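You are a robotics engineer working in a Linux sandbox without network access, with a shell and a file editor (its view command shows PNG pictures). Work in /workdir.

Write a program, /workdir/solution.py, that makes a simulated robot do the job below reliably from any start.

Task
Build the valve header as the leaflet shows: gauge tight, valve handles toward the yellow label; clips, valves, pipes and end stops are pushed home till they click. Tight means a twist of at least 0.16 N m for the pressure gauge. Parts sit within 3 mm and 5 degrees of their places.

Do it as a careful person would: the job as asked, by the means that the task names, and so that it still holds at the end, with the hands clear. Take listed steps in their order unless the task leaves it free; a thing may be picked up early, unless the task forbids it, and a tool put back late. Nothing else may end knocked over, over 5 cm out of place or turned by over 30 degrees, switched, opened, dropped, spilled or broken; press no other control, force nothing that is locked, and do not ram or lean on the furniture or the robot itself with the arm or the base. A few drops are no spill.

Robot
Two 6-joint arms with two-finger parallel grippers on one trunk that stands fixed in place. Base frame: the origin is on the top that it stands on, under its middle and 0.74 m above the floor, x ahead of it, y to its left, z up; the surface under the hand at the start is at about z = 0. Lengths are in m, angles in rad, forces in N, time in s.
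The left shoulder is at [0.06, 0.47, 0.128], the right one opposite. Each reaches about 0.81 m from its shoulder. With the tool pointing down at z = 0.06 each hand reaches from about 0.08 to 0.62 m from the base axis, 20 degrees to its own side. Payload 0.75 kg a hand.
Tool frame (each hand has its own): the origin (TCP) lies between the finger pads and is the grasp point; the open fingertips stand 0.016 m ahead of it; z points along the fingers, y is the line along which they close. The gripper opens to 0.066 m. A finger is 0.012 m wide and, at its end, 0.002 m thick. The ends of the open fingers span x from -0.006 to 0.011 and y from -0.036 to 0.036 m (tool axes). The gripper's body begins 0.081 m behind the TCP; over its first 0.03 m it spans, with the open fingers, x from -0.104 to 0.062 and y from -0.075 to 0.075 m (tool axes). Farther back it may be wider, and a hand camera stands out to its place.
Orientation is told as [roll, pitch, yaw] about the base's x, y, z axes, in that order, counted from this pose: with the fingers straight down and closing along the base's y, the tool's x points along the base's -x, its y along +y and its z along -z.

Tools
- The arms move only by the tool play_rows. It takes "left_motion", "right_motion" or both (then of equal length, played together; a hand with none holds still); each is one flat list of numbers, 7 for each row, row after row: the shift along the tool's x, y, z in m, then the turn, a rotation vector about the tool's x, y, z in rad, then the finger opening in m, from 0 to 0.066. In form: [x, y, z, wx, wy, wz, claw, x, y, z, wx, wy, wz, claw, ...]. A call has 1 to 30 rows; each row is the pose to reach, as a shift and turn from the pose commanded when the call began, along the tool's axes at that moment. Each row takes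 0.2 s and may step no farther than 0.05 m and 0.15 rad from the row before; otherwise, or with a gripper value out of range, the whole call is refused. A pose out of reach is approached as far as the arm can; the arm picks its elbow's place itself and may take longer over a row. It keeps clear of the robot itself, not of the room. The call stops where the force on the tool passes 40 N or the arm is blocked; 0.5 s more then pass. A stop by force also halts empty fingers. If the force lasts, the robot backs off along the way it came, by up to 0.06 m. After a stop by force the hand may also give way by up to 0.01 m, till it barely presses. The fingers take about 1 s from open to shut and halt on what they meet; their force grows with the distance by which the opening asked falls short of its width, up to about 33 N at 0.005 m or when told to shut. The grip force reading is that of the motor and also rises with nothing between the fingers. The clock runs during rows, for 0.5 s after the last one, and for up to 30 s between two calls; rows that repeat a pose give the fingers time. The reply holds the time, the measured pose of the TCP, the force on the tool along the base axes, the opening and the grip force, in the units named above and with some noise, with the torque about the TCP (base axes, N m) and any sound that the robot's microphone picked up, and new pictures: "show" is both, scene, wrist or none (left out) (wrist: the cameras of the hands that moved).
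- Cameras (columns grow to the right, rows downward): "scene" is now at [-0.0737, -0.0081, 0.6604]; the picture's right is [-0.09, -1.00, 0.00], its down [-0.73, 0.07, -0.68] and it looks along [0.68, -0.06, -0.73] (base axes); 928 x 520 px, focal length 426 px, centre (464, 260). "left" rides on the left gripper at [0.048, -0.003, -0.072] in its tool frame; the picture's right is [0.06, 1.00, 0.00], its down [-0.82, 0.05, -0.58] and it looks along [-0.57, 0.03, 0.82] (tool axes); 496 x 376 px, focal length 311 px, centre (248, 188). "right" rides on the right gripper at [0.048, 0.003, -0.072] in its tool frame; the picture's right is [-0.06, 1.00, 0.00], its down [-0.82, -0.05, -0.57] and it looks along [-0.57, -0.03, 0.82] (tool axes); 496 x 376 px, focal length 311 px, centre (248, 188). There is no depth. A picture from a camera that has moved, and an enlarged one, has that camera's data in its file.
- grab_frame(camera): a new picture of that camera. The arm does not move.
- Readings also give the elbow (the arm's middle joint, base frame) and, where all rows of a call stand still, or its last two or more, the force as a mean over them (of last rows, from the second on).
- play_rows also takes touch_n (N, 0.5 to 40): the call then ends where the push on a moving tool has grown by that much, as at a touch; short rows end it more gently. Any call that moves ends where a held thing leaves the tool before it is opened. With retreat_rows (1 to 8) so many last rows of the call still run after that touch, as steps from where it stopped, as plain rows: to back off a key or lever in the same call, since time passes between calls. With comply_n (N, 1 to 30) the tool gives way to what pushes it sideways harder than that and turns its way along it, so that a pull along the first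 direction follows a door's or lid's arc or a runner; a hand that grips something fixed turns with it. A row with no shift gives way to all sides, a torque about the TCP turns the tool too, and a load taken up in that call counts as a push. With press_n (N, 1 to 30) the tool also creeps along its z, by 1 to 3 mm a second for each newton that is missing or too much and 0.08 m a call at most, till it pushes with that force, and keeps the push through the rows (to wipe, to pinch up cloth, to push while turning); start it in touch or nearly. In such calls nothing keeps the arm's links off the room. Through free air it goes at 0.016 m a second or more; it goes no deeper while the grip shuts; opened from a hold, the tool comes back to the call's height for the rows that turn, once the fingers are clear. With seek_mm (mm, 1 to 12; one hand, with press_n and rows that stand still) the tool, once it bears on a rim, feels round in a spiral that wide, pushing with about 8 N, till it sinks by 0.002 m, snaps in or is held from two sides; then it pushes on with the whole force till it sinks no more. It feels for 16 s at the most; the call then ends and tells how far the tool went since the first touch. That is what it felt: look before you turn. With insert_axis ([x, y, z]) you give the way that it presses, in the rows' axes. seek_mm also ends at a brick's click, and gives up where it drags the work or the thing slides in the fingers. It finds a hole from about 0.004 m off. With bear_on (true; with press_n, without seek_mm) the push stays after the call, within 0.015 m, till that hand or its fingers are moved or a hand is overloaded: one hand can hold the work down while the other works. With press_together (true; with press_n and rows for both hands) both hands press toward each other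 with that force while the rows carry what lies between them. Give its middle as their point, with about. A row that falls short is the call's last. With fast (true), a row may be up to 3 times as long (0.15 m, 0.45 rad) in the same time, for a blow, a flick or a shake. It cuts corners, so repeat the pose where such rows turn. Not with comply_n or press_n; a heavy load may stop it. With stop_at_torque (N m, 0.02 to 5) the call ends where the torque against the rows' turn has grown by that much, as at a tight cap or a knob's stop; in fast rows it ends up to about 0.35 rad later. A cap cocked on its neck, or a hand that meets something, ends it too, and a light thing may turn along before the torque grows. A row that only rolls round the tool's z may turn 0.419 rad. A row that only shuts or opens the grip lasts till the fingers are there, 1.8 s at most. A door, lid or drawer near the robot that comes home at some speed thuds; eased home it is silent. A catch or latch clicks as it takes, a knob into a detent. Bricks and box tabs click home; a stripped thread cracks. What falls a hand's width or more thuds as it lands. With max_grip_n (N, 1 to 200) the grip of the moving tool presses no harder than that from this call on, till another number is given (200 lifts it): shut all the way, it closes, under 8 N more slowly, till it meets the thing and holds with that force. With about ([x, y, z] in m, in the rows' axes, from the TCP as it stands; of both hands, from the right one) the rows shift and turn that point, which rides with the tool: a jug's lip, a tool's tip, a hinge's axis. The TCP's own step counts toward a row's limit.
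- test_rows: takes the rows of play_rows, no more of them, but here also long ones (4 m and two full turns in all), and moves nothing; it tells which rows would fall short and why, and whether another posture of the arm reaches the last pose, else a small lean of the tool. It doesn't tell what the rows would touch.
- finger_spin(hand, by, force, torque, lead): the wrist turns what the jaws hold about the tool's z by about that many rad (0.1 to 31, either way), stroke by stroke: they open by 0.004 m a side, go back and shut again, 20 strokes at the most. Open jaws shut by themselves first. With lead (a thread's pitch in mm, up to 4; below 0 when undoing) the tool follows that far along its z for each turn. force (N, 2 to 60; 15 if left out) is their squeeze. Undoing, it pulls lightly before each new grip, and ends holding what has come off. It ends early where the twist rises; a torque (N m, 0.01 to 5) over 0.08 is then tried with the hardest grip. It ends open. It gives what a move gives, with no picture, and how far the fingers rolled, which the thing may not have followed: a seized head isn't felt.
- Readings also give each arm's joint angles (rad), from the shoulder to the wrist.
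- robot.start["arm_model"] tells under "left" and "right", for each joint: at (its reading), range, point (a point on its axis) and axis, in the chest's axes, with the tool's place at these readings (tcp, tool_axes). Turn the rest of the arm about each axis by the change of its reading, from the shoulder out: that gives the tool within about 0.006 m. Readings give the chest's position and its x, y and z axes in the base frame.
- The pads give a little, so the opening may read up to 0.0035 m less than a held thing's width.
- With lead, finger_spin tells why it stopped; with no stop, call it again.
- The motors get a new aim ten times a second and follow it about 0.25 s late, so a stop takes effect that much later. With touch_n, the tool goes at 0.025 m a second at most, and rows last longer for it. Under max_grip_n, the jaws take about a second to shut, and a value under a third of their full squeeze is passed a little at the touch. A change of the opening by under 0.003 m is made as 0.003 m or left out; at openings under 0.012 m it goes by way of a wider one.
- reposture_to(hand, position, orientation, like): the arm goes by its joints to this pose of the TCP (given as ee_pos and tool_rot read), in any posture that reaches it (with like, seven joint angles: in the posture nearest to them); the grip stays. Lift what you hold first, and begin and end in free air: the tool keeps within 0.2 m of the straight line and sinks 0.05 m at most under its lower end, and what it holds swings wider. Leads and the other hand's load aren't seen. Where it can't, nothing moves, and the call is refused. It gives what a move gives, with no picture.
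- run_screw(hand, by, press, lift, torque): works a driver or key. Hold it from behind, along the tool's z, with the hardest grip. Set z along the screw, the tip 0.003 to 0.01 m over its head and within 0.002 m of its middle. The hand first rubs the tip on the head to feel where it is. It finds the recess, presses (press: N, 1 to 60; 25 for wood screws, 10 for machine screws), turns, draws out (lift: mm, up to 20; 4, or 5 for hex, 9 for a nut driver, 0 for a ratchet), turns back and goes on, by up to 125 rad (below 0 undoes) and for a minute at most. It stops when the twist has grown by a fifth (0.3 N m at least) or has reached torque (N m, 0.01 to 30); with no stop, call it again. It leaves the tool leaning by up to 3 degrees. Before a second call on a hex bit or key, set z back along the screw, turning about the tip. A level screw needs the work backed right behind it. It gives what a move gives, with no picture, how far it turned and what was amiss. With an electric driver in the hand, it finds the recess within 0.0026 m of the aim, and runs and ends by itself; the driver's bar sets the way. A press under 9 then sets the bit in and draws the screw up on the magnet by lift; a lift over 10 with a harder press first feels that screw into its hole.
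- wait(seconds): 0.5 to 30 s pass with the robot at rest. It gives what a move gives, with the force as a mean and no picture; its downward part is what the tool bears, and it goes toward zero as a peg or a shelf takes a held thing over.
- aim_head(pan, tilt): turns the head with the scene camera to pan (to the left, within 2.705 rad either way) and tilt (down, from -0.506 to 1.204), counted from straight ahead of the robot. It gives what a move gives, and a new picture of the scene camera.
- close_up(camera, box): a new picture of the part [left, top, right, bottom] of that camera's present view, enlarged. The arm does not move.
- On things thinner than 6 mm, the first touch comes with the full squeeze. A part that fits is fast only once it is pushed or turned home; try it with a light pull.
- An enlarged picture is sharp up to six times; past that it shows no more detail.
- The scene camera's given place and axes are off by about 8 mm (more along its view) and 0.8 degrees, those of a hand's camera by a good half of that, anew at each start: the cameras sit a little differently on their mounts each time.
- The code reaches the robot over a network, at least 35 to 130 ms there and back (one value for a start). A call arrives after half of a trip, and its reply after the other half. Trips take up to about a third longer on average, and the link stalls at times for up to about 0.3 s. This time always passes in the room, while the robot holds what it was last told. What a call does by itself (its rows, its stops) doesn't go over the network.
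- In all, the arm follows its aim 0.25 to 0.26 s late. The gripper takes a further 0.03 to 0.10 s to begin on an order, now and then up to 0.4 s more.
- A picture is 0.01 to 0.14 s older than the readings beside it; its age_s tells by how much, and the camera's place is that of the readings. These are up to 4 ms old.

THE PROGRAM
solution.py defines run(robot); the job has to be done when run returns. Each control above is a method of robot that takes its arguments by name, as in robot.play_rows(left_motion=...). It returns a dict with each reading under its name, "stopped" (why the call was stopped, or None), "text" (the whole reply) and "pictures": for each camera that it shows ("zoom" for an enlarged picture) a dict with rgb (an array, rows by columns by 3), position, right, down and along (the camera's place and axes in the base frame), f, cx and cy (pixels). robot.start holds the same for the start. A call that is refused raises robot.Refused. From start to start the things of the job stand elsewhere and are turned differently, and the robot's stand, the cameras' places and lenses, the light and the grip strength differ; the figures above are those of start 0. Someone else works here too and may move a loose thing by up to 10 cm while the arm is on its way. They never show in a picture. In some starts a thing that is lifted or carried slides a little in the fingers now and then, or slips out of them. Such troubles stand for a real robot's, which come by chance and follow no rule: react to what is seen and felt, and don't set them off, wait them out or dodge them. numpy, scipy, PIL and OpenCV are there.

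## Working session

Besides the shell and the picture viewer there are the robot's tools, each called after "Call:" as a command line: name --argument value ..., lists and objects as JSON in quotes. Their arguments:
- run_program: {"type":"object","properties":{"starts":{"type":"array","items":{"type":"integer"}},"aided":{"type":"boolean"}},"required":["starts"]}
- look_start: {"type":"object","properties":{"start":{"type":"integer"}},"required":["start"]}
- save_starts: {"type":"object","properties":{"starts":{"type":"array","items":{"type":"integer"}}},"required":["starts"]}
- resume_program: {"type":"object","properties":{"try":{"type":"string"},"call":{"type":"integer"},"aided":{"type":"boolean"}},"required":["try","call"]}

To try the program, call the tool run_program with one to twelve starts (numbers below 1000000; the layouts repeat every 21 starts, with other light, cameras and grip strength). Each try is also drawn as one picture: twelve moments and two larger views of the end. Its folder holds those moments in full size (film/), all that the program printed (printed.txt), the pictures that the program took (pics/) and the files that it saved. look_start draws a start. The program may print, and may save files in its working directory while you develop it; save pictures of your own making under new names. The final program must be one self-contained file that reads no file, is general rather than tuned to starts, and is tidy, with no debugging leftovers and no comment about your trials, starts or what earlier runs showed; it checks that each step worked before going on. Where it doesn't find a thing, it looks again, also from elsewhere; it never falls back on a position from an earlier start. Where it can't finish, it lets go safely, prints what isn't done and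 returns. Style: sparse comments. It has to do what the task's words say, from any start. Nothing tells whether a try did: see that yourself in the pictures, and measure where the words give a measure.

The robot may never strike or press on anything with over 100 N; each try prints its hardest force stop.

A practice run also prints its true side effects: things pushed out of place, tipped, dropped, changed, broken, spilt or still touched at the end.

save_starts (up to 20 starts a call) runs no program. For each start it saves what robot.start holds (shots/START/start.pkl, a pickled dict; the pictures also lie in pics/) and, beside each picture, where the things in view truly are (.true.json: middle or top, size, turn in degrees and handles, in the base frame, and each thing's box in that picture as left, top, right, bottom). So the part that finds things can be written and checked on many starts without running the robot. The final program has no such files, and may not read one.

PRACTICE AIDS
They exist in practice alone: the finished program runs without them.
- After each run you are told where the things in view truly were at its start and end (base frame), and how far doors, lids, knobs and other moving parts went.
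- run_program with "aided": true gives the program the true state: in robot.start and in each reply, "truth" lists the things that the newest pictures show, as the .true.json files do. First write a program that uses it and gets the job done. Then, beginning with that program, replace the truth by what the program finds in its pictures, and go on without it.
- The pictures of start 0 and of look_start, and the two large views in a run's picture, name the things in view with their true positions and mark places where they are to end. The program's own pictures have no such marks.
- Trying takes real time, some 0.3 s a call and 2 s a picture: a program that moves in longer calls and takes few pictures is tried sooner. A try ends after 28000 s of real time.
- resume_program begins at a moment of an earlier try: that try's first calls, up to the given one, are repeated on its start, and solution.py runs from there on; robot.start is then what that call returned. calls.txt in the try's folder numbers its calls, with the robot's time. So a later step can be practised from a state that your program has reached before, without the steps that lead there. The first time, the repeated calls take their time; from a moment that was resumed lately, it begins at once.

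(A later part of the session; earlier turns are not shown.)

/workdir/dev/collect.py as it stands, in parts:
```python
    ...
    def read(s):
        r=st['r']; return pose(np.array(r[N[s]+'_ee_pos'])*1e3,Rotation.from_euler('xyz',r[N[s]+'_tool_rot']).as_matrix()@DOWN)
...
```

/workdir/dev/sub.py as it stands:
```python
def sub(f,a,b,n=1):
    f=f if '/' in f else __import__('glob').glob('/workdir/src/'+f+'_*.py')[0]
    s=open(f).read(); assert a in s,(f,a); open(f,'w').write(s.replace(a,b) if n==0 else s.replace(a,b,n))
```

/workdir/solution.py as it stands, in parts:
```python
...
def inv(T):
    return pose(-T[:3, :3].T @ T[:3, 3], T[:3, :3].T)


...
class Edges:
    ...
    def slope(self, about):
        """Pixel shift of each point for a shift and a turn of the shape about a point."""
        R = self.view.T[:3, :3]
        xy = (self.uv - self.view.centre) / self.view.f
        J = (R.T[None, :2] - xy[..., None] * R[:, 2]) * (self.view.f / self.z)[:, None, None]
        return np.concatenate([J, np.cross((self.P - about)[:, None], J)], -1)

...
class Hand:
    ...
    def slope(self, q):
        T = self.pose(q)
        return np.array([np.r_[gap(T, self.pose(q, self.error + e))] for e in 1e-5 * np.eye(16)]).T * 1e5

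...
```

```bash
cd /workdir && cat src/f_hand.py
```

```text
# ---------------------------------------------------------------- one arm

SAG = np.array([0, 45, 23, 90, 60, 0]) * 1e-3
PLAY = np.array([5, 7, 7, 2.5, 2.6, 8]) * 1e-3
RUB = np.array([0, .26, .25, 0, 0, 0])
STIFFNESS = np.array([150, 195, 215, 50, 70, 15]) * 1e3
HEAVY = 3.
WRIST_DRAG, WRIST_LAG, TIGHT, LEAD_IN = .16, .04, .42, .245
MIDDLE = np.array([425., 0, 14])


class Trouble(Exception):
    """A step went wrong and has to be looked at anew."""


def park_pose(side):
    return pose([350, -540 * side, 270], DOWN)


class Hand:
    """One arm. Joint angles are as read, poses are true ones, by what the hand camera has shown."""

    def __init__(self, robot, side):
        self.robot, self.side = robot, side
        self.name = 'left' if side == LEFT else 'right'
        self.take(robot.start)
        self.aim, self.opening = self.read, OPEN
        self.lens = self.told_lens = inv(self.read) @ camera_pose(robot.start['pictures'][self.name])
        self.gain = 1.
        self.trim = np.zeros((2, 6))
        self.held, self.grip, self.span, self.firm, self.load = None, None, 0., False, 0.
        self.heard, self.astray, self.strength = '', False, 558.
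        # joint offsets, the bench's shift and turn, and what is left at the tool
        self.error = np.zeros(16)
        self.doubt = np.diag(np.r_[[2 * DEG] * 6, 8, 8, 5, .5 * DEG, [1] * 3, [.35 * DEG] * 3] ** 2)
        self.seen_at = self.q

    def take(self, reply):
        get = lambda key: np.array(reply[f'{self.name}_{key}'], float)
        self.read = pose(get('ee_pos') * 1e3, Rotation.from_euler('xyz', get('tool_rot')).as_matrix() @ DOWN)
        self.q = inverse(self.side, self.read)[0]
        self.width, self.force, self.torque = float(get('width')) * 1e3, get('force'), get('torque')
        self.reply = reply

    def frames(self, error):
        return shifted(turn(error[9] * Z, MIDDLE), error[6:9]), pose(error[10:13], rot(error[13:]))

    def pose(self, q=None, error=None):
        error = self.error if error is None else error
        world, tool = self.frames(error)
        return world @ forward(self.side, (self.q if q is None else q) + error[:6]) @ tool

    def solve(self, T):
        """Joint angles for tool poses, and the room that is left to the limits (below 0 is out of reach)."""
        world, tool = self.frames(self.error)
        q, short = inverse(self.side, inv(world) @ T @ inv(tool))
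        q = q - self.error[:6]
        q[..., 3::2] = (q[..., 3::2] + PI) % (2 * PI) - PI
        return q, np.minimum(q - LOW, HIGH - q).min(-1) - short / 100

    def points(self, q, opening):
        return apply(self.frames(self.error)[0], arm_points(self.side, q + self.error[:6], opening))

    def shape(self, T=None):
        T = self.pose() if T is None else T
        _, wrist, elbow = links(self.side, self.q + self.error[:6])
        arm = [rod(32, -20, norm(b - a), BLACK, a, unit(b - a)) for a, b in ((wrist, elbow), (elbow, shoulder(self.side)))]
        return (finger_shape(self.width) + GRIPPER).at(T) + Shape(arm)

    def strain(self, q):
        """The mean lever with which the arm and a heavy load weigh on the shoulder."""
        T, wrist, _ = links(self.side, q + self.error[:6])
        return (stretch(self.side, T[..., :3, 3]) + 2 * stretch(self.side, wrist)) / 3

    def slope(self, q):
        T = self.pose(q)
        return np.array([np.r_[gap(T, self.pose(q, self.error + e))] for e in 1e-5 * np.eye(16)]).T * 1e5

    def leeway(self):
        """How far the tool may be from where it is thought to be, after the way since the last look."""
        fade = np.exp(-norm(self.q - self.seen_at) / 1.5)
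        self.seen_at = self.q
        self.error[10:] *= fade
        keep = np.r_[np.ones(10), np.full(6, fade)]
        self.doubt = self.doubt * np.outer(keep, keep) + np.diag((1 - keep ** 2) * np.r_[np.zeros(10), [1] * 3, [.35 * DEG] * 3] ** 2)
        H = self.slope(self.q)
        return np.linalg.cholesky(H @ self.doubt @ H.T + np.diag([.5] * 3 + [.2 * DEG] * 3) ** 2)

    def correct(self, T, cov):
        for _ in range(2):
            H = self.slope(self.q)
            K = self.doubt @ H.T @ np.linalg.inv(H @ self.doubt @ H.T + cov)
            if _ == 0:
                before = self.error
            self.error = before + K @ (np.r_[gap(self.pose(), T)] + H @ (self.error - before))
        self.doubt = self.doubt - K @ H @ self.doubt

    def command(self, q, way, force):
        """What to ask of the soft joints so that they come to q, going this way and exerting this force."""
        T = forward(self.side, q[:, None] + 1e-4 * np.eye(7, 6, -1))
        tip, body = T[..., :3, 3], T[..., 2, 3] - 100 * T[..., 2, 2]
        lever = (body[:, :1] - body[:, 1:]) * 10
        torque = np.einsum('nji,ni->nj', (tip[:, 1:] - tip[:, :1]) * 1e4, np.broadcast_to(force + self.load * Z, (len(q), 3)))
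        trim = self.trim.mean(0) + way * (self.trim[1] - self.trim[0]) / 2
        twist = torque / STIFFNESS - SAG * lever
        return q + twist + way * (PLAY + RUB * np.abs(twist)) + trim

    def send(self, aims, opening=None, **options):
        """Plays commanded poses; tells why the robot stopped, if it did."""
        self.opening = self.opening if opening is None else float(np.clip(opening, 0, OPEN))
        rows, last = [], self.aim
        for T in aims:
            v, w = gap(last, T)
            n = int(max(norm(v) / 48, norm(w) / .145)) + 1
            rows += [blend(last, T, i / n) for i in range(1, n)] + [T]
            last = T
        for i in range(0, len(rows), 30):
            steps = [inv(self.aim) @ T for T in rows[i:i + 30]]
            motion = [float(v) for D in steps for v in (*D[:3, 3] / 1e3, *rotvec(D), self.opening / 1e3)]
            reply = self.robot.play_rows(**{self.name + '_motion': motion}, **options)
            self.take(reply)
            self.heard += str(reply.get('heard', ''))
            self.aim = rows[i:i + 30][-1]
            why = reply['stopped'] or next((key for key in reply if 'out of reach' in key), None)
            if why:
                if 'left the tool' in why:
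                    self.lose()
                self.aim, self.astray = self.pushing(0), True
                return why

    def follow(self, path, opening=None, learn=True, **options):
        """Goes along joint angles and leaves the joints at rest in the middle of their friction."""
        path = np.array(path)
        steps = np.diff(np.vstack([self.q, path]), axis=0)
        way = np.zeros_like(steps)
        for i, step in enumerate(steps):
            way[i] = np.where(np.abs(step) > 2e-4, np.sign(step), way[i - 1])
        moved = np.abs(path - self.q).max(0) > 4e-4
        way *= moved
        self.trim *= np.exp(-np.abs(steps).sum(0).max() / 2)
        rows = np.vstack([path, path[-1], path[-1]]), np.vstack([way, way[-1], 0 * way[-1]])
        why = self.send(forward(self.side, self.command(*rows, np.zeros(3))), opening, **options)
        if why:
            raise Trouble(why)
        if learn:
            miss = np.clip(path[-1] - self.q, -.012, .012) * moved
            self.trim += miss * np.where(way[-1] == np.array([[-1], [1]]), .6, .3)

    def straight(self, T, step):
        """Joint angles along the straight line to a pose, or None."""
        start = self.pose()
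        v, w = gap(start, T)
        n = int(max(norm(v) / step, norm(w) * 250 / step)) + 1
        q, room = self.solve(np.array([blend(start, T, i / n) for i in range(n + 1)]))
        if room.min() > min(room[0], 0) - .05 and np.abs(np.diff(q, axis=0)).max() < 1:
            return q[1:]

    def can_slide(self, T):
        return self.straight(T, 10) is not None

    def slide(self, T, step, **options):
        path = self.straight(T, step)
        if path is None:
            raise Trouble('out of reach')
        self.follow(path, **options)

    def reach(self, T, step, within=1.5):
        """Slides to a pose, and once more if the joints came to rest beside it; tells how far off they are."""
        for _ in range(2):
            self.slide(T, step)
            off = norm((T - self.pose())[:3, 3])
            if off < within:
                break
        return off

    def pushing(self, force):
        """The command with which the arm, where it stands, pushes straight down with a force."""
        lever = jacobian(self.side, self.q)[2]
        way = -np.sign(lever * force) * (np.abs(lever) > 30)
        return forward(self.side, self.command(self.q[None], way, -force * Z)[0])

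    def bear(self, force):
        return self.send([self.pushing(force)] * 2)

    def tap(self, T, top, soft):
        """Goes up to a height, over a pose and slowly down; the last soft mm so as to push nothing aside."""
        here = self.pose()
        up = [shifted(here, (top - here[2, 3]) * s * Z) for s in (.5, 1)]
        down = [shifted(T, z * Z) for z in np.linspace(top - T[2, 3], soft, int((top - T[2, 3] - soft) / 1.5) + 2)]
        path = self.solve(np.array(up + down[:1] + down))[0]
        lever = jacobian(self.side, path[-1])[2]
        give = lever / STIFFNESS / (lever @ (lever / STIFFNESS))
        self.follow(np.vstack([path, path[-1] - np.outer(np.arange(1.5, soft + 1, 1.5), give)]), learn=False)

    def wriggle(self, T, about):
        """Turns the tool to and fro about an upright line while it sways a little along y."""
        poses = [turn(3 * DEG * np.sin(3 * a) * Z, about) @ shifted(T, np.sin(a) * Y) for a in np.linspace(0, 2 * PI, 13)[1:]]
        self.follow(self.solve(np.array(poses))[0], learn=False)

    def rolled(self):
        return self.side * self.q[5]

    def roll(self, to, rise=0.):
        by = to - self.rolled()
        self.send([shifted(self.aim, rise * s * Z) @ turn(by * s * Z) for s in (.5, 1)])

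    def twist(self, to, limit, stride):
        """Rolls the tool to an angle; tells whether it met a twist over the limit on its way."""
        way, left, step = np.sign(to - self.rolled()), abs(to - self.rolled()), min(.1, stride)
        while left > .01:
            step = min(step, left)
            rows = [self.aim @ turn(way * step * s * Z) for s in np.linspace(0, 1, int(step / .11) + 2)[1:]]
            self.send(rows, **{'stop_at_torque': .45} if step > .1 else {})
            felt = -way * self.torque @ self.read[:3, 2] - WRIST_DRAG
            if felt > limit:
                return True
            left, step = left - step, .03 if felt > .1 else stride
        return False

    def regrip(self, roll, height):
        self.bear(0)
        self.jaws(OPEN)
        self.roll(roll, height - self.pose()[2, 3])
        self.jaws(0)

    def wind(self, zero):
        """Screws what the jaws hold in by half turns from a roll angle; tells how far, and whether it is tight."""
        height = self.pose()[2, 3]
        # a thread that has taken already resists this; any other takes that much after turning about
        self.twist(zero - LEAD_IN, .2, .07)
        for n in range(10):
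            if n:
                self.regrip(zero, height)
            self.bear(2 if n else 4)
            tight = self.twist(zero + PI, TIGHT, .6)
            if tight:
                break
        self.bear(0)
        return n * PI + self.rolled() - zero - WRIST_LAG, tight

    def unwind(self, zero, turned):
        height = self.pose()[2, 3]
        self.roll(zero)
        for _ in range(int((turned + WRIST_LAG) / PI)):
            self.regrip(zero + PI, height)
            self.bear(-3)
            self.roll(zero)

    def raised(self, q, by):
        """Joint angles with the tool higher by so much, and nearer to the shoulder if need be."""
        T = self.pose(q)
        for inward in (0, .3, .7, 1.2):
            up, room = self.solve(shifted(T, by * (Z + inward * unit((shoulder(self.side) - T[:3, 3]) * [1, 1, 0]))))
            if room > 0 and np.abs(up - q).max() < 1.2 and up[2] > (BENT if self.load > HEAVY else min(q[2] - .05, .8)):
                return up
        return q - np.array([0, by / 500, 0, 0, 0, 0])

    def rise(self, by):
        self.follow(np.linspace(self.q, self.raised(self.q, by), int(by / 5) + 2)[1:])

    def lift(self, height):
        """Goes up by so much; tells whether it got there."""
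        T = shifted(self.pose(), height * Z)
        for _ in range(2):
            try:
                self.slide(T, 8) if self.can_slide(T) else self.rise(T[2, 3] - self.pose()[2, 3])
            except Trouble:
                return False
            if self.pose()[2, 3] > T[2, 3] - 5:
                return True

    def jaws(self, opening, **options):
        why = self.send([self.aim] * 2, opening, **options)
        if why:
            raise Trouble(why)

    def parked(self):
        return norm((self.pose() - park_pose(self.side))[:3, 3]) < 60

    def lose(self):
        if self.held is not None:
            self.held.T = self.held.last = None
        self.held, self.load = None, 0.

    def rest_at(self, q):
        """Goes to joint angles that lie in free air, which also makes sure of the commanded pose."""
        self.trim[:] = 0
        q = self.command(q[None], 0, 0)[0]
        self.aim, self.astray = forward(self.side, q), False
        turns = Rotation.from_matrix(self.aim[:3, :3] @ DOWN).as_euler('xyz')
        self.take(self.robot.reposture_to(hand=self.name, position=list(self.aim[:3, 3] / 1e3), orientation=list(turns),
                                          like=list(np.insert(q, 2, 0))))

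    def view(self, around=None, radius=0):
        """A picture by the hand camera, enlarged on a ball if one is given."""
        if around is None:
            picture = self.robot.grab_frame(camera=self.name)['pictures'][self.name]
        else:
            picture = enlarge(self.robot, self.name, self.pose() @ self.lens, self.wide, around, radius, 3)
        view = View(picture, self.gain)
        self.q = inverse(self.side, view.told @ inv(self.told_lens))[0]
        view.T = self.pose() @ self.lens
        return view


def enlarge(robot, camera, T, wide, around, radius, most):
    L = apply(inv(T), around)
    centre = wide.centre + wide.f * L[:2] / L[2]
    half = wide.size / 2 * np.clip(2 * radius * wide.f / L[2] / wide.size[1], 1 / most, 1)
    centre = np.clip(centre, half, wide.size - half)
    return robot.close_up(camera=camera, box=[int(round(v)) for v in np.r_[centre - half, centre + half]])['pictures']['zoom']
```

```bash
cd /workdir && awk -F'[][]' '$2>=244 && $2<=372' runs/065_start106/log.txt | grep -v "slide\|jaws" | cut -c1-170 | head -120; grep -n "heard" runs/065_start106/log.txt | cut -c1-100
```

```text
[244]   held 0.45 off [ 0.5  0.9 -2.7] tilt [ 0.3 -0.4] yaw -1.2 dgrip [ 0.1  0.3 -0.1][-0. -0. -0.] true[426.  36. 123.] 90.0 1
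[245]     tap [0. 0.] -> [ 1.  -1.3  3. ] F [ 3.1 -6.3  2. ]
[246]     tap [-0.4  0.9] -> [-0.1 -0.   1.5] F [-1.6  1.  -1.7]
[246] NOTE feel gauge True 2
[252] NOTE seated gauge True 0.43 0.41 [ 3.2 -1.1 -0.9][-1.  -4.5 -0.4] true[424.  35. 111.] 90.0 0
[254]   locate left 0.33 n333 [ 1.   0.4 -0. ][-0.1 -0.   0.1]
[255]   spot gauge [-0.6  0.2 -2.9][-0.  -0.   0.4]
[255]   ends gauge lead 3.00
[257]   locate left 0.26 n354 [0.3 0.1 0.2][0.  0.2 0.1]
[258]   spot gauge [-0.5  0.5  0.3][-0.   0.5  0.1]
[258]   ends gauge lead 3.00
[263]     twist 0.47 q5 2.53 -> 2.61 z 122.5
[264]     bear 4 [-0.  -0.1  0. ][ 0.  0. -0.] F [-6.3  7.2  5.9] 
[266]    ! play_rows  ['heard: pop, pop']
[267]    ! play_rows  ['heard: snap, snap']
[271]     twist -0.01 q5 2.61 -> -0.60 z 121.2
[272]     bear 0 [ 0.1 -0.   0. ][-0.  -0.  -0.2] F [ 4.9 -4.9  2. ] pop, popsnap, snap
[276]     bear 2 [-0.1  0.  -0.1][0.  0.  0.1] F [ 4.3 -3.8  8.9] pop, popsnap, snap
[283]     twist -0.01 q5 2.52 -> -0.61 z 121.8
[284]     bear 0 [ 0.1 -0.   0. ][-0.   0.1  0. ] F [-2.5  1.9  0.6] pop, popsnap, snap
[288]     bear 2 [ 0.   0.1 -0.1][-0.   0.1 -0. ] F [-6.8  8.2  3.6] pop, popsnap, snap
[295]     twist -0.01 q5 2.52 -> -0.61 z 121.6
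[296]     bear 0 [0.1 0.1 0. ][ 0.   0.1 -0. ] F [0.5 0.9 0. ] pop, popsnap, snap
[300]     bear 2 [ 0.1 -0.1 -0. ][ 0.2  0.1 -0. ] F [-9.1 12.   1. ] pop, popsnap, snap
[307]     twist -0.05 q5 2.52 -> -0.61 z 123.9
[308]     bear 0 [ 0. -0.  0.][-0.1  0.1 -0.1] F [ 5.7 -7.   1.1] pop, popsnap, snap
[312]     bear 2 [-0.1  0.  -0. ][0. 0. 0.] F [-10.1  11.3   1.3] pop, popsnap, snap
[319]     twist 0.00 q5 2.52 -> -0.61 z 125.5
[320]     bear 0 [ 0.1 -0.   0.1][-0.1  0.1 -0.1] F [-4.8  5.1 -0.6] pop, popsnap, snap
[324]     bear 2 [ 0. -0.  0.][-0.1 -0.   0.1] F [-6.2  8.   0.6] pop, popsnap, snap
[332]     twist 0.25 q5 2.52 -> -0.60 z 120.2
[333]     bear 0 [ 0.1 -0.   0. ][-0. -0. -0.] F [-0.3  1.3  0.3] pop, popsnap, snap
[337]     bear 2 [ 0.1  0.1 -0.2][ 0.1  0.  -0. ] F [-10.3  11.9   0.3] pop, popsnap, snap
[338]     twist 0.74 q5 2.52 -> 2.46 z 121.8
[339]     bear 0 [ 0. -0.  0.][-0.1  0.1 -0.1] F [ 3.7 -4.   0.4] pop, popsnap, snap
[339] NOTE wound 1081.5 True
[344] SAVED gauge 344 true[424.  37. 107.] 90.0 0 t=647 real=916 robot=721
[344] plan blue valve right w 37.3 firm True cost 15.4 z [ -0.3  -0.4 -10. ] at [ 315.3 -268.9   21.5] False 10s
[347]   locate right 0.23 n74 [-0.3  0.5 -0.4][-0.2 -0.   0.1]
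[348]   spot blue valve [-0.9  1.6 -2.7][-0.7  1.9 -0.8]
[348]   ends blue valve 0.47 0.40 lead 0.19 [-9.4 -0.5 -3.2]
[350]   locate right 0.23 n49 [-0.6  0.8  0.3][-0.1  0.   0. ]
[351]   spot blue valve [-0.3 -0.3 -0.4][ 0.  -0.1  0.3]
[351]   ends blue valve 0.43 0.37 lead 0.25 [-9.4 -0.6 -3.3]
[355]   grip 0.43 w36.4 [ 0.3 -1.  -0.3][-0.1  0.   0.3] true[ 311. -274.   48.] -144.0 110
[355]  put False [ 337.2 -465.9   12. ] z [-1.9  3.3 -9.2] 10s
[357]   grip 0.44 w36.4 [ 0.  -0.  -0.1][-0.1  0.   0. ] true[ 314. -445.   41.] -154.0 91
[358]   locate right 0.19 n116 [0.5 0.  0.1][ 0.1 -0.  -0.1]
[361]     bear 0 [ 0.  0. -0.][-0.   0.  -0.1] F [ 2.2 -0.8 -2. ] snap
[363] plan blue valve right w 37.3 firm True cost 9.9 z [ 3.  -5.3 -7.9] at [ 320.2 -439.7   10.1] False 7s
[365]   locate right 0.52 n107 [ 2.  -0.   1.5][-0.1 -0.2 -0.2]
[366]   spot blue valve [ 0.3 -0.5 -0. ][-0.7 -0.3 -0.6]
[366]   ends blue valve 0.50 0.38 lead 0.38 [-4.9  8.7 -0.1]
[368]   locate right 0.18 n14 [ 0.7  1.8 -0.3][0.2 0.2 0.2]
[369]   spot blue valve [-0.1  0.3  0.2][-0.5 -0.  -0. ]
[369]   ends blue valve 0.52 0.36 lead 0.54 [-4.9  8.7 -0.2]
143:[157]    ! play_rows  ['heard: snap']
169:[184]    ! play_rows  ['heard: snap']
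250:[266]    ! play_rows  ['heard: pop, pop']
251:[267]    ! play_rows  ['heard: snap, snap']
352:[406]    ! play_rows  ['heard: snap']
406:[463]    ! play_rows  ['heard: snap']
457:[516]    ! play_rows  ['heard: snap']
489:[556]    ! play_rows  ['heard: snap']
517:[587]    ! play_rows  ['heard: snap']
546:[617]    ! play_rows  ['heard: snap']
577:[651]    ! play_rows  ['heard: snap']
607:[684]    ! play_rows  ['heard: snap']
637:[716]    ! play_rows  ['heard: snap']
```

```bash
cd /workdir && cat > /tmp/e.py <<'E'
exec(open('dev/sub.py').read())
sub('f','''        for _ in range(2):
            H = self.slope(self.q)
            K = self.doubt @ H.T @ np.linalg.inv(H @ self.doubt @ H.T + cov)
            if _ == 0:
                before = self.error
''','''        before = self.error
        for _ in range(2):
            H = self.slope(self.q)
            K = self.doubt @ H.T @ np.linalg.inv(H @ self.doubt @ H.T + cov)
''')
E
python3 /tmp/e.py; cat src/b_parts.py; ./mk.sh; wc solution.py; awk 'length>140' solution.py | wc -l
```

```text
# ---------------------------------------------------------------- the parts

BOARD_TOP, RAISED = 14., 36.
BOARD_X, BOARD_Y = (-105., 225.), 350.
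COLOURS = {'blue': BLUE, 'white': WHITE, 'red': RED}
HOLDER_X = {'blue': -55., 'white': 20., 'red': 95.}
SPIGOT_Y = {'blue': 32., 'white': -23., 'red': -78.}
STUD_Y, SADDLE_Y = 86.3, 125.3


def board_shape():
    s = [box(BOARD_X, BOARD_Y, (-BOARD_TOP, 0), WOOD), rod(5, 0, 8, WOOD, np.array([175., 310, 0]))]
    for a in (-1, 1):
        s += [box((56 * a, 68 * a), 30, (0, 8.5), WOOD), box(30, (171 * a, 183 * a), (0, 8.5), WOOD)]
    for x in HOLDER_X.values():
        s += [rod(7, 0, 11, WOOD, np.array([x, -235, 0])), rod(15, 0, 17, WOOD, np.array([x, 235, 0]))]
    return Shape(s)


def mount_shape():
    s = [box(55, 170, (0, 16), WHITE), box((31, 51), 65, (15, 16.1), BRASS)]
    for y in (-SADDLE_Y, SADDLE_Y):
        span = (y - 12.3, y + 12.3)
        s.append(box(22.6, span, (16, 28), BLACK))
        for a in (-1, 1):
            s += [box((13.5 * a, 19.9 * a), span, (28, 53.5), BLACK), box((15.5 * a, 19.4 * a), span, (52.5, 55.5), BLACK)]
            s += [box((19.9 * a, 22.6 * a), (y + 10.6 * b, y + 12.3 * b), (28, 50.5), BLACK) for b in (-1, 1)]
    return Shape(s)


def header_shape():
    s = [box(12.7, 140, 12.7, BRASS), rod(11.7, -168, -150, BRASS, axis=Y), rod(6.9, 12.7, 24.5, BRASS, STUD_Y * Y)]
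    for a in (-1, 1):
        s += [box(16, (140 * a, 149 * a), 14.8, BRASS), box(14.8, (140 * a, 149 * a), 16, BRASS),
              box(14.8, (145 * a, 150 * a), 14.8, BRASS)]
    for y in SPIGOT_Y.values():
        s += [rod(10.3, 12.7, 16, BRASS, y * Y), rod(7.9, 16, 32, COPPER, y * Y), rod(6.9, 31, 33, COPPER, y * Y)]
    return Shape(s)


def clip_shape():
    return Shape([box(22.35, 9.8, (13, 18.5), GREY)] + [box((20 * a, 22.8 * a), 9.8, (0, 13), GREY) for a in (-1, 1)])


def gauge_shape():
    return Shape([rod(10.7, 0, 15.5, BRASS), rod(5.4, 15.5, 21, BRASS), rod(25, -8.5, 12, BLACK, 45 * Z, X),
                  rod(23, -10.5, -8, BLACK, 45 * Z, X), rod(23, 11, 12.2, PLAIN, 45 * Z, X)])


def valve_shape(c):
    return Shape([rod(12, .7, 16.8, c), rod(11.3, 0, 1, c), rod(11.3, 16.8, 43.8, BRASS), rod(12, 43.8, 61.3, c),
                  rod(11.3, 61, 62, c), rod(4.8, 10, 19, BRASS, 30 * Z, X), box((18.3, 25), 5.1, (12.6, 47.2), c),
                  ring(7.8, 0, c), ring(7.8, 62, c)])


def handle_shape(c):
    """The valve's handle with its rounded edges."""
    edges = [rod(2, 18, 24.2, c, np.array([0, y, z]), X) for y in (-3, 3) for z in (15, 45)]
    return Shape([rod(4.6, 10, 18, BRASS, 30 * Z, X), box((17.1, 25.1), 3.3, (14.5, 45.5), c), box((18, 24.2), 5, (15, 45), c)] + edges)


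def pipe_shape(c):
    return Shape([rod(8, 0, 85, c), ring(5.7, 0, c), ring(5.7, 85, c)])


def stop_shape(c):
    return Shape([rod(12, .5, 3.5, c), rod(12, 3.5, 7.8, PLAIN), rod(12, 7.8, 16, c), rod(12, 16, 19.8, c),
                  rod(10, 19.8, 22, c), ring(8, .5, c)])


def leaflet_shape():
    return Shape([slab([95, 0, 8], [-55, 0, 265], X, -3, (-210, 210), WHITE), box((-97, 90), 210, (0, 4), PLAIN)])


def tray_shape():
    walls = [box(*spans, (0, 26), RED) for a in (-1, 1) for spans in (((56 * a, 60 * a), 60), (60, (56 * a, 60 * a)))]
    return Shape([box(60, 60, (0, 3), RED)] + walls)


BOARD, MOUNT, LEAFLET, TRAY = board_shape(), mount_shape(), leaflet_shape(), tray_shape()
FLIP = turn(PI * Z)
UPEND = {'valve': turn(PI * X, 31 * Z), 'pipe': turn(PI * X, 42.5 * Z)}
LOOKALIKE = {'valve': UPEND['valve'], 'gauge': turn(PI * Z, .4 * X)}


class Part:
    """A loose thing: its shape, the ways it can lie (ups), and the turns that leave it looking the same (twins)."""

    def __init__(self, name, shape, middle, ups, twins=(), colour=None):
        self.name, self.shape, self.middle, self.colour = name, shape, np.array(middle, float), colour
        self.kind = name.split()[-1]
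        self.weight = {'header': 5.3, 'gauge': .7, 'valve': .4}.get(self.kind, .1)
        self.round = self.kind in ('pipe', 'stop')
        self.twins = np.array([np.eye(4)] + list(twins))
        self.stuffs = [s for s in np.unique(shape.stuff) if s < WOOD]
        P = np.concatenate([shape.points(*shape.outline(d * 1e4)[:2]) for d in (X, Y, X + Y, X - Y)])
        tips = (P @ np.r_[np.eye(3), -np.eye(3)].T).argmax(0)
        self.skin = P[np.r_[np.unique(np.round(P / 3.5), axis=0, return_index=True)[1], tips]]
        self.radius = np.linalg.norm(self.skin - self.middle, axis=1).max()
        self.rests = []
        for up in ups:
            R = frame(up, Z if abs(up[2]) < .9 else X).T
            self.rests.append(pose(np.r_[-(R @ self.middle)[:2], -(P @ R[2]).min()], R))
        self.T, self.last, self.hints, self.missed = None, None, [], []
        self.home, self.set_in, self.lead = False, 0, 0.
        self.used, self.failed = [], []

    def forget(self):
        self.last, self.T = self.last if self.T is None else self.T, None

    def doubt(self):
        """Forgets the pose; from now on only a sure sighting counts at this place."""
        self.missed.append(self.centre())
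        self.forget()

    def foot(self, T):
        return apply(T, self.skin)[:, 2].min()

    def lean(self, T):
        """The turn that takes a pose to the nearest way of lying on a level top."""
        turns = np.r_[self.twins, [LOOKALIKE.get(self.kind, np.eye(4))]]
        ups = np.concatenate([(rest @ turns)[:, 2, :3] for rest in self.rests]) @ T[:3, :3].T
        return swing(ups[ups[:, 2].argmax()], Z)

    def centre(self, T=None):
        return apply(self.T if T is None else T, self.middle)

    def lying(self, step, both_ends=False):
        """Its poses on a level top, with the middle over the origin."""
        out = []
        upended = [rest @ UPEND[self.kind] for rest in self.rests if both_ends and self.kind == 'valve']
        for rest in self.rests + upended:
            whole = step if self.round and abs(rest[2, 2]) > .9 else 180 if self.kind == 'clip' and rest[2, 2] else 360
            out += [turn(a * DEG * Z) @ rest for a in np.arange(0, whole, step)]
        return out


def make_parts():
    spins = [turn(a * DEG * Z) for a in range(15, 360, 15)]
    upended = [UPEND['pipe'] @ A for A in [np.eye(4)] + spins]
    parts = [Part('header', header_shape(), (0, -3, 0), (Z, X, -X))]
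    for colour, c in COLOURS.items():
        parts.append(Part(colour + ' pipe', pipe_shape(c), 42.5 * Z, (Z, X), spins + upended, colour))
    for colour, c in COLOURS.items():
        parts.append(Part(colour + ' valve', valve_shape(c), (2, 0, 31), ((-.28, .96, 0), Z), (), colour))
    parts.append(Part('gauge', gauge_shape(), 38 * Z, (Z, X, -X)))
    for which in ('first', 'second'):
        parts.append(Part(which + ' clip', clip_shape(), 12 * Z, (Z, -Z, Y, X), [FLIP]))
    for colour, c in COLOURS.items():
        parts.append(Part(colour + ' stop', stop_shape(c), 11 * Z, (Z, -Z, X), spins, colour))
    return parts
  2451  15570 117132 solution.py
4
```

Call:
run_program --starts '[212,214,216,218,220,221,222,223]'

```text
start 212: the program ran to its end; ended at 1102 s after 624 calls; force stops 0; side effects: none; picture: runs/066_start212/film.png
truly, at the start (base frame, m): brass header middle [0.575, 0.041, 0.039], turned 90.0 degrees; saddle clip middle [0.496, -0.232, 0.024], turned 131.0 degrees; saddle clip middle [0.64, 0.295, 0.016], turned 89.0 degrees; pressure gauge middle [0.354, 0.359, 0.025], turned 148.0 degrees; red push-fit valve middle [0.527, -0.185, 0.045], turned 90.0 degrees; white push-fit valve middle [0.472, -0.169, 0.024], turned 178.0 degrees; blue push-fit valve middle [0.386, -0.212, 0.024], turned -52.0 degrees; red pipe length middle [0.52, 0.285, 0.057], turned 90.0 degrees; white pipe length middle [0.445, 0.285, 0.057], turned 90.0 degrees; blue pipe length middle [0.37, 0.285, 0.057], turned 90.0 degrees; red end stop middle [0.672, -0.035, 0.011], turned -67.0 degrees; white end stop middle [0.479, 0.416, 0.011], turned -64.0 degrees; blue end stop middle [0.391, -0.297, 0.025], turned 128.0 degrees; leaflet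 middle [0.186, 0.146, 0.133], turned 88.0 degrees; header mount middle [0.425, 0.05, 0.042], turned 90.0 degrees; valve header board middle [0.485, 0.05, 0.016], turned 90.0 degrees
truly, at the end (base frame, m): brass header middle [0.424, 0.042, 0.066], turned 90.0 degrees; saddle clip middle [0.424, -0.074, 0.068], turned 91.0 degrees; saddle clip middle [0.424, 0.176, 0.068], turned 90.0 degrees; pressure gauge middle [0.424, 0.137, 0.107], turned 91.0 degrees; red push-fit valve middle [0.431, -0.027, 0.105], turned 90.0 degrees; white push-fit valve middle [0.431, 0.028, 0.105], turned 90.0 degrees; blue push-fit valve middle [0.431, 0.083, 0.105], turned 91.0 degrees; red pipe length middle [0.424, -0.028, 0.16], turned 120.0 degrees; white pipe length middle [0.423, 0.028, 0.16], turned 150.0 degrees; blue pipe length middle [0.423, 0.082, 0.16], turned -166.0 degrees; red end stop middle [0.424, -0.028, 0.198], turned -96.0 degrees; white end stop middle [0.423, 0.028, 0.198], turned -79.0 degrees; blue end stop middle [0.423, 0.082, 0.198], turned -142.0 degrees; scrap tray middle [0.3, 0.495, 0.013], turned 90.0 degrees
red valve: the red valve does not lie as thought
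The valve header is built.

start 214: the program ran to its end; ended at 1158 s after 680 calls; force stops 0; side effects: none; picture: runs/066_start214/film.png
truly, at the start (base frame, m): brass header middle [0.575, 0.041, 0.039], turned 90.0 degrees; saddle clip middle [0.639, -0.181, 0.016], turned -70.0 degrees; saddle clip middle [0.563, 0.321, 0.024], turned -178.0 degrees; pressure gauge middle [0.519, 0.201, 0.025], turned -136.0 degrees; red push-fit valve middle [0.632, -0.005, 0.024], turned -43.0 degrees; white push-fit valve middle [0.499, -0.244, 0.024], turned -42.0 degrees; blue push-fit valve middle [0.328, 0.11, 0.023], turned -179.0 degrees; red pipe length middle [0.52, 0.285, 0.057], turned 90.0 degrees; white pipe length middle [0.445, 0.285, 0.057], turned 90.0 degrees; blue pipe length middle [0.37, 0.285, 0.057], turned 90.0 degrees; red end stop middle [0.642, -0.252, 0.025], turned -25.0 degrees; white end stop middle [0.41, 0.282, 0.025], turned 90.0 degrees; blue end stop middle [0.497, -0.322, 0.012], turned 179.0 degrees; leaflet middle [0.167, 0.143, 0.133], turned 93.0 degrees; header mount middle [0.425, 0.05, 0.042], turned 90.0 degrees; valve header board middle [0.485, 0.05, 0.016], turned 90.0 degrees
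truly, at the end (base frame, m): brass header middle [0.424, 0.043, 0.066], turned 90.0 degrees; saddle clip middle [0.424, -0.074, 0.068], turned 90.0 degrees; saddle clip middle [0.424, 0.176, 0.068], turned 90.0 degrees; pressure gauge middle [0.424, 0.138, 0.107], turned 90.0 degrees; red push-fit valve middle [0.431, -0.026, 0.105], turned 91.0 degrees; white push-fit valve middle [0.43, 0.029, 0.105], turned 89.0 degrees; blue push-fit valve middle [0.431, 0.084, 0.105], turned 91.0 degrees; red pipe length middle [0.424, -0.026, 0.16], turned 119.0 degrees; white pipe length middle [0.423, 0.029, 0.16], turned 150.0 degrees; blue pipe length middle [0.424, 0.084, 0.16], turned -165.0 degrees; red end stop middle [0.424, -0.026, 0.198], turned -11.0 degrees; white end stop middle [0.422, 0.029, 0.198], turned 45.0 degrees; blue end stop middle [0.424, 0.084, 0.198], turned 1.0 degrees; scrap tray middle [0.3, 0.495, 0.013], turned 90.0 degrees
red stop: the red stop does not lie as thought
The valve header is built.

start 216: the program ran to its end; ended at 1117 s after 654 calls; force stops 0; side effects: none; picture: runs/066_start216/film.png
truly, at the start (base frame, m): brass header middle [0.612, -0.021, 0.039], turned -71.0 degrees; saddle clip middle [0.48, -0.338, 0.024], turned -6.0 degrees; saddle clip middle [0.369, 0.25, 0.024], turned -40.0 degrees; pressure gauge middle [0.579, 0.245, 0.025], turned -124.0 degrees; red push-fit valve middle [0.64, -0.354, 0.024], turned 6.0 degrees; white push-fit valve middle [0.436, -0.314, 0.024], turned 103.0 degrees; blue push-fit valve middle [0.309, -0.241, 0.02], turned 142.0 degrees; red pipe length middle [0.52, 0.185, 0.057], turned 90.0 degrees; white pipe length middle [0.445, 0.185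, 0.057], turned 90.0 degrees; blue pipe length middle [0.37, 0.185, 0.057], turned 90.0 degrees; red end stop middle [0.561, -0.38, 0.025], turned 157.0 degrees; white end stop middle [0.53, 0.337, 0.011], turned 172.0 degrees; blue end stop middle [0.357, -0.426, 0.011], turned 57.0 degrees; leaflet middle [0.166, -0.066, 0.133], turned 91.0 degrees; header mount middle [0.425, -0.05, 0.042], turned 90.0 degrees; valve header board middle [0.485, -0.05, 0.016], turned 90.0 degrees
truly, at the end (base frame, m): brass header middle [0.424, -0.058, 0.066], turned 90.0 degrees; saddle clip middle [0.424, -0.174, 0.068], turned 91.0 degrees; saddle clip middle [0.424, 0.076, 0.068], turned -90.0 degrees; pressure gauge middle [0.424, 0.037, 0.107], turned 90.0 degrees; red push-fit valve middle [0.431, -0.127, 0.105], turned 88.0 degrees; white push-fit valve middle [0.43, -0.072, 0.105], turned 90.0 degrees; blue push-fit valve middle [0.431, -0.017, 0.105], turned 90.0 degrees; red pipe length middle [0.424, -0.126, 0.16], turned 120.0 degrees; white pipe length middle [0.423, -0.072, 0.16], turned 135.0 degrees; blue pipe length middle [0.424, -0.017, 0.16], turned 149.0 degrees; red end stop middle [0.424, -0.126, 0.198], turned -159.0 degrees; white end stop middle [0.423, -0.072, 0.198], turned 173.0 degrees; blue end stop middle [0.424, -0.017, 0.198], turned -30.0 degrees; scrap tray middle [0.3, 0.395, 0.013], turned 90.0 degrees
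The valve header is built.

start 218: the program ran to its end; ended at 1266 s after 674 calls; force stops 0; side effects: none; picture: runs/066_start218/film.png
truly, at the start (base frame, m): brass header middle [0.575, 0.041, 0.039], turned 90.0 degrees; saddle clip middle [0.594, -0.251, 0.024], turned 176.0 degrees; saddle clip middle [0.567, 0.255, 0.024], turned -136.0 degrees; pressure gauge middle [0.629, 0.338, 0.025], turned -42.0 degrees; red push-fit valve middle [0.465, -0.234, 0.024], turned -92.0 degrees; white push-fit valve middle [0.625, -0.164, 0.024], turned -180.0 degrees; blue push-fit valve middle [0.332, -0.026, 0.024], turned 78.0 degrees; red pipe length middle [0.52, 0.285, 0.057], turned 90.0 degrees; white pipe length middle [0.445, 0.285, 0.057], turned 90.0 degrees; blue pipe length middle [0.37, 0.285, 0.057], turned 90.0 degrees; red end stop middle [0.521, -0.336, 0.011], turned -3.0 degrees; white end stop middle [0.391, 0.392, 0.025], turned -123.0 degrees; blue end stop middle [0.609, -0.312, 0.011], turned -119.0 degrees; leaflet middle [0.172, 0.031, 0.133], turned 90.0 degrees; header mount middle [0.425, 0.05, 0.042], turned 90.0 degrees; scrap tray middle [0.3, 0.495, 0.013], turned 90.0 degrees
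truly, at the end (base frame, m): brass header middle [0.425, 0.042, 0.066], turned 90.0 degrees; saddle clip middle [0.425, -0.074, 0.068], turned -89.0 degrees; saddle clip middle [0.425, 0.176, 0.068], turned 90.0 degrees; pressure gauge middle [0.425, 0.137, 0.107], turned 90.0 degrees; red push-fit valve middle [0.432, -0.027, 0.105], turned 90.0 degrees; white push-fit valve middle [0.432, 0.028, 0.105], turned 90.0 degrees; blue push-fit valve middle [0.432, 0.084, 0.105], turned 90.0 degrees; red pipe length middle [0.425, -0.027, 0.16], turned 119.0 degrees; white pipe length middle [0.425, 0.028, 0.16], turned 150.0 degrees; blue pipe length middle [0.424, 0.084, 0.16], turned -165.0 degrees; red end stop middle [0.425, -0.027, 0.198], turned 55.0 degrees; white end stop middle [0.425, 0.028, 0.198], turned -78.0 degrees; blue end stop middle [0.424, 0.085, 0.198], turned -133.0 degrees; scrap tray middle [0.3, 0.495, 0.013], turned 90.0 degrees
The valve header is built.

start 220: the program ran to its end; ended at 1243 s after 694 calls; force stops 0; side effects: none; picture: runs/066_start220/film.png
truly, at the start (base frame, m): brass header middle [0.629, -0.014, 0.039], turned -99.0 degrees; saddle clip middle [0.452, -0.242, 0.024], turned -57.0 degrees; saddle clip middle [0.599, 0.246, 0.024], turned 175.0 degrees; pressure gauge middle [0.585, 0.19, 0.025], turned -117.0 degrees; red push-fit valve middle [0.387, -0.255, 0.024], turned -75.0 degrees; white push-fit valve middle [0.561, -0.248, 0.024], turned 127.0 degrees; blue push-fit valve middle [0.331, -0.124, 0.024], turned 80.0 degrees; red pipe length middle [0.52, 0.285, 0.057], turned 90.0 degrees; white pipe length middle [0.445, 0.285, 0.057], turned 90.0 degrees; blue pipe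 length middle [0.37, 0.285, 0.057], turned 90.0 degrees; red end stop middle [0.445, -0.313, 0.011], turned -26.0 degrees; white end stop middle [0.53, 0.378, 0.025], turned -107.0 degrees; blue end stop middle [0.253, -0.349, 0.012], turned -41.0 degrees; leaflet middle [0.173, 0.05, 0.133], turned 93.0 degrees; header mount middle [0.425, 0.05, 0.042], turned 90.0 degrees; valve header board middle [0.485, 0.05, 0.016], turned 90.0 degrees
truly, at the end (base frame, m): brass header middle [0.424, 0.042, 0.066], turned 90.0 degrees; saddle clip middle [0.424, -0.074, 0.068], turned -90.0 degrees; saddle clip middle [0.424, 0.176, 0.068], turned 90.0 degrees; pressure gauge middle [0.424, 0.137, 0.107], turned 90.0 degrees; red push-fit valve middle [0.431, -0.027, 0.105], turned 91.0 degrees; white push-fit valve middle [0.431, 0.028, 0.105], turned 90.0 degrees; blue push-fit valve middle [0.431, 0.083, 0.105], turned 90.0 degrees; red pipe length middle [0.424, -0.027, 0.16], turned 119.0 degrees; white pipe length middle [0.424, 0.028, 0.16], turned 151.0 degrees; blue pipe length middle [0.423, 0.083, 0.16], turned -165.0 degrees; red end stop middle [0.424, -0.027, 0.198], turned -60.0 degrees; white end stop middle [0.424, 0.028, 0.198], turned -165.0 degrees; blue end stop middle [0.423, 0.083, 0.198], turned -149.0 degrees; scrap tray middle [0.3, 0.495, 0.013], turned 90.0 degrees
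blue stop: the blue stop is not to be seen
The valve header is built.

start 221: the program ran to its end; ended at 673 s after 228 calls; force stops 0; side effects: none; picture: runs/066_start221/film.png
truly, at the start (base frame, m): brass header middle [0.575, 0.041, 0.039], turned 90.0 degrees; saddle clip middle [0.628, -0.052, 0.024], turned -66.0 degrees; saddle clip middle [0.621, 0.339, 0.024], turned -77.0 degrees; pressure gauge middle [0.538, 0.333, 0.025], turned 28.0 degrees; red push-fit valve middle [0.602, -0.174, 0.024], turned 118.0 degrees; white push-fit valve middle [0.48, -0.161, 0.024], turned 126.0 degrees; blue push-fit valve middle [0.328, -0.076, 0.024], turned -155.0 degrees; red pipe length middle [0.52, 0.285, 0.057], turned 90.0 degrees; white pipe length middle [0.445, 0.285, 0.057], turned 90.0 degrees; blue pipe length middle [0.37, 0.285, 0.057], turned 90.0 degrees; red end stop middle [0.611, -0.265, 0.025], turned 134.0 degrees; white end stop middle [0.512, 0.412, 0.011], turned -117.0 degrees; blue end stop middle [0.301, -0.275, 0.011], turned 138.0 degrees; leaflet middle [0.172, 0.04, 0.133], turned 90.0 degrees; header mount middle [0.425, 0.05, 0.042], turned 90.0 degrees; valve header board middle [0.485, 0.05, 0.016], turned 90.0 degrees
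truly, at the end (base frame, m): brass header middle [0.425, 0.041, 0.066], turned 90.0 degrees; saddle clip middle [0.628, -0.052, 0.024], turned -66.0 degrees; saddle clip middle [0.621, 0.339, 0.024], turned -77.0 degrees; pressure gauge middle [0.538, 0.333, 0.025], turned 28.0 degrees; red push-fit valve middle [0.601, -0.174, 0.024], turned 118.0 degrees; white push-fit valve middle [0.48, -0.16, 0.024], turned 126.0 degrees; blue push-fit valve middle [0.328, -0.076, 0.024], turned -155.0 degrees; red pipe length middle [0.52, 0.285, 0.057], turned 90.0 degrees; white pipe length middle [0.445, 0.285, 0.057], turned 90.0 degrees; blue pipe length middle [0.37, 0.285, 0.057], turned 90.0 degrees; red end stop middle [0.611, -0.265, 0.025], turned 134.0 degrees; white end stop middle [0.512, 0.412, 0.011], turned -117.0 degrees; blue end stop middle [0.301, -0.275, 0.011], turned 138.0 degrees; scrap tray middle [0.3, 0.495, 0.013], turned 90.0 degrees
first clip: the first clip is not to be seen
first clip: the first clip is not to be seen
first clip: the first clip is not to be seen
first clip: the first clip is not to be seen
first clip: the first clip is not to be seen
first clip: the first clip is not to be seen
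first clip: the first clip is not to be seen
first clip: the first clip is not to be seen
first clip: the first clip is not to be seen
first clip: the first clip is not to be seen
first clip: the first clip is not to be seen
first clip: the first clip is not to be seen
first clip: the first clip is not to be seen
first clip: the first clip is not to be seen
first clip: the first clip is not to be seen
first clip: the first clip is not to be seen
first clip: the first clip is not to be seen
first clip: the first clip is not to be seen
first clip: the first clip is not to be seen
first clip: the first clip is not to be seen
Not done: the first clip is not in its place. Not fitted: first clip, second clip, gauge, blue valve, white valve, red valve, red pipe, white pipe, blue pipe, red stop, white stop, blue stop

start 222: the program ran to its end; ended at 1176 s after 672 calls; force stops 0; side effects: none; picture: runs/066_start222/film.png
truly, at the start (base frame, m): brass header middle [0.615, -0.001, 0.039], turned -97.0 degrees; saddle clip middle [0.621, -0.244, 0.024], turned -169.0 degrees; saddle clip middle [0.6, 0.19, 0.024], turned 90.0 degrees; pressure gauge middle [0.635, 0.252, 0.025], turned -42.0 degrees; red push-fit valve middle [0.515, -0.311, 0.025], turned 82.0 degrees; white push-fit valve middle [0.515, -0.242, 0.024], turned -119.0 degrees; blue push-fit valve middle [0.344, -0.251, 0.024], turned -155.0 degrees; red pipe length middle [0.52, 0.185, 0.057], turned 90.0 degrees; white pipe length middle [0.445, 0.185, 0.057], turned 90.0 degrees; blue pipe length middle [0.37, 0.185, 0.057], turned 90.0 degrees; red end stop middle [0.671, -0.313, 0.011], turned -117.0 degrees; white end stop middle [0.526, 0.237, 0.025], turned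 19.0 degrees; blue end stop middle [0.539, -0.374, 0.025], turned -83.0 degrees; leaflet middle [0.187, -0.023, 0.133], turned 87.0 degrees; header mount middle [0.425, -0.05, 0.042], turned 90.0 degrees; valve header board middle [0.485, -0.05, 0.016], turned 90.0 degrees
truly, at the end (base frame, m): brass header middle [0.424, -0.058, 0.066], turned 90.0 degrees; saddle clip middle [0.424, -0.174, 0.068], turned -90.0 degrees; saddle clip middle [0.424, 0.076, 0.068], turned 90.0 degrees; pressure gauge middle [0.424, 0.037, 0.107], turned 91.0 degrees; red push-fit valve middle [0.431, -0.127, 0.105], turned 91.0 degrees; white push-fit valve middle [0.431, -0.072, 0.105], turned 90.0 degrees; blue push-fit valve middle [0.431, -0.017, 0.105], turned 90.0 degrees; red pipe length middle [0.424, -0.128, 0.16], turned 150.0 degrees; white pipe length middle [0.424, -0.073, 0.16], turned 135.0 degrees; blue pipe length middle [0.424, -0.017, 0.16], turned 165.0 degrees; red end stop middle [0.424, -0.128, 0.198], turned -58.0 degrees; white end stop middle [0.424, -0.073, 0.198], turned 19.0 degrees; blue end stop middle [0.424, -0.017, 0.198], turned -23.0 degrees; scrap tray middle [0.3, 0.395, 0.013], turned 90.0 degrees
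The valve header is built.

start 223: the program ran to its end; ended at 1358 s after 754 calls; force stops 0; side effects: none; picture: runs/066_start223/film.png
truly, at the start (base frame, m): brass header middle [0.623, -0.007, 0.039], turned 86.0 degrees; saddle clip middle [0.509, -0.241, 0.024], turned -21.0 degrees; saddle clip middle [0.558, 0.342, 0.024], turned 118.0 degrees; pressure gauge middle [0.353, 0.351, 0.025], turned 5.0 degrees; red push-fit valve middle [0.594, -0.251, 0.024], turned 122.0 degrees; white push-fit valve middle [0.505, -0.085, 0.024], turned 160.0 degrees; blue push-fit valve middle [0.34, -0.172, 0.024], turned -92.0 degrees; red pipe length middle [0.52, 0.285, 0.057], turned 90.0 degrees; white pipe length middle [0.445, 0.285, 0.057], turned 90.0 degrees; blue pipe length middle [0.37, 0.285, 0.057], turned 90.0 degrees; red end stop middle [0.347, -0.352, 0.011], turned -77.0 degrees; white end stop middle [0.418, 0.421, 0.011], turned -54.0 degrees; blue end stop middle [0.442, -0.267, 0.025], turned 30.0 degrees; leaflet middle [0.16, -0.007, 0.133], turned 91.0 degrees; header mount middle [0.425, 0.05, 0.042], turned 90.0 degrees; valve header board middle [0.485, 0.05, 0.016], turned 90.0 degrees
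truly, at the end (base frame, m): brass header middle [0.424, 0.043, 0.066], turned 90.0 degrees; saddle clip middle [0.424, -0.074, 0.068], turned -89.0 degrees; saddle clip middle [0.424, 0.176, 0.068], turned 90.0 degrees; pressure gauge middle [0.423, 0.138, 0.107], turned 90.0 degrees; red push-fit valve middle [0.431, -0.026, 0.105], turned 90.0 degrees; white push-fit valve middle [0.431, 0.029, 0.105], turned 91.0 degrees; blue push-fit valve middle [0.431, 0.084, 0.105], turned 90.0 degrees; red pipe length middle [0.424, -0.026, 0.16], turned 121.0 degrees; white pipe length middle [0.423, 0.029, 0.16], turned 151.0 degrees; blue pipe length middle [0.424, 0.083, 0.16], turned -148.0 degrees; red end stop middle [0.424, -0.027, 0.199], turned 93.0 degrees; white end stop middle [0.423, 0.029, 0.198], turned -7.0 degrees; blue end stop middle [0.424, 0.083, 0.198], turned 120.0 degrees; scrap tray middle [0.3, 0.495, 0.013], turned 90.0 degrees
first clip: the first clip is not to be seen
blue stop: out of reach
The valve header is built.
```

```bash
cd /workdir && ls runs/066_start221 runs/066_start221/pics | head -40; ls runs/066_start221/pics | wc -l; sed -n '1,400p' runs/066_start221/calls.txt | cut -c1-110 | awk 'NR>=18 && NR<=130' | grep -v play_rows
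```

```text
runs/066_start221:
calls.txt
film
film.png
pics
printed.txt
solution.py

runs/066_start221/pics:
000_left.json
000_left.png
000_right.json
000_right.png
000_scene.json
000_scene.png
003_scene.json
003_scene.png
004_zoom.json
004_zoom.png
005_zoom.json
005_zoom.png
006_zoom.json
006_zoom.png
007_zoom.json
007_zoom.png
009_zoom.json
009_zoom.png
010_zoom.json
010_zoom.png
011_zoom.json
011_zoom.png
013_zoom.json
013_zoom.png
014_zoom.json
014_zoom.png
015_zoom.json
015_zoom.png
017_zoom.json
017_zoom.png
018_zoom.json
286
18 32.8 s grab_frame
20 35.8 s grab_frame
22 39.6 s grab_frame
25 50.0 s grab_frame
27 53.2 s grab_frame
29 57.0 s grab_frame
33 74.1 s grab_frame
34 74.3 s close_up
36 77.5 s grab_frame
37 77.6 s close_up
45 95.5 s close_up
46 95.6 s close_up
47 98.5 s close_up
49 106.5 s grab_frame
50 106.8 s close_up
52 109.1 s grab_frame
53 109.4 s close_up
57 114.5 s close_up
59 118.3 s close_up
60 118.6 s grab_frame
62 120.3 s close_up
63 120.3 s close_up
65 122.3 s close_up
66 122.4 s close_up
68 124.3 s close_up
69 124.4 s close_up
75 139.7 s close_up
76 140.0 s close_up
77 140.2 s close_up
80 153.2 s grab_frame
81 153.4 s close_up
84 162.7 s close_up
85 162.8 s close_up
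86 165.6 s close_up
88 174.7 s grab_frame
89 174.9 s close_up
91 180.6 s close_up
92 180.7 s close_up
93 183.5 s close_up
96 196.1 s grab_frame
97 196.2 s close_up
100 205.4 s close_up
101 205.5 s close_up
102 208.2 s close_up
105 221.2 s grab_frame
106 221.3 s close_up
109 230.7 s close_up
110 230.8 s close_up
111 233.5 s close_up
113 242.5 s grab_frame
114 242.6 s close_up
116 248.3 s close_up
117 248.4 s close_up
118 251.1 s close_up
120 261.1 s grab_frame
121 261.3 s close_up
123 267.7 s close_up
124 267.8 s close_up
125 270.4 s close_up
127 279.4 s grab_frame
128 279.6 s close_up
130 285.2 s close_up
```

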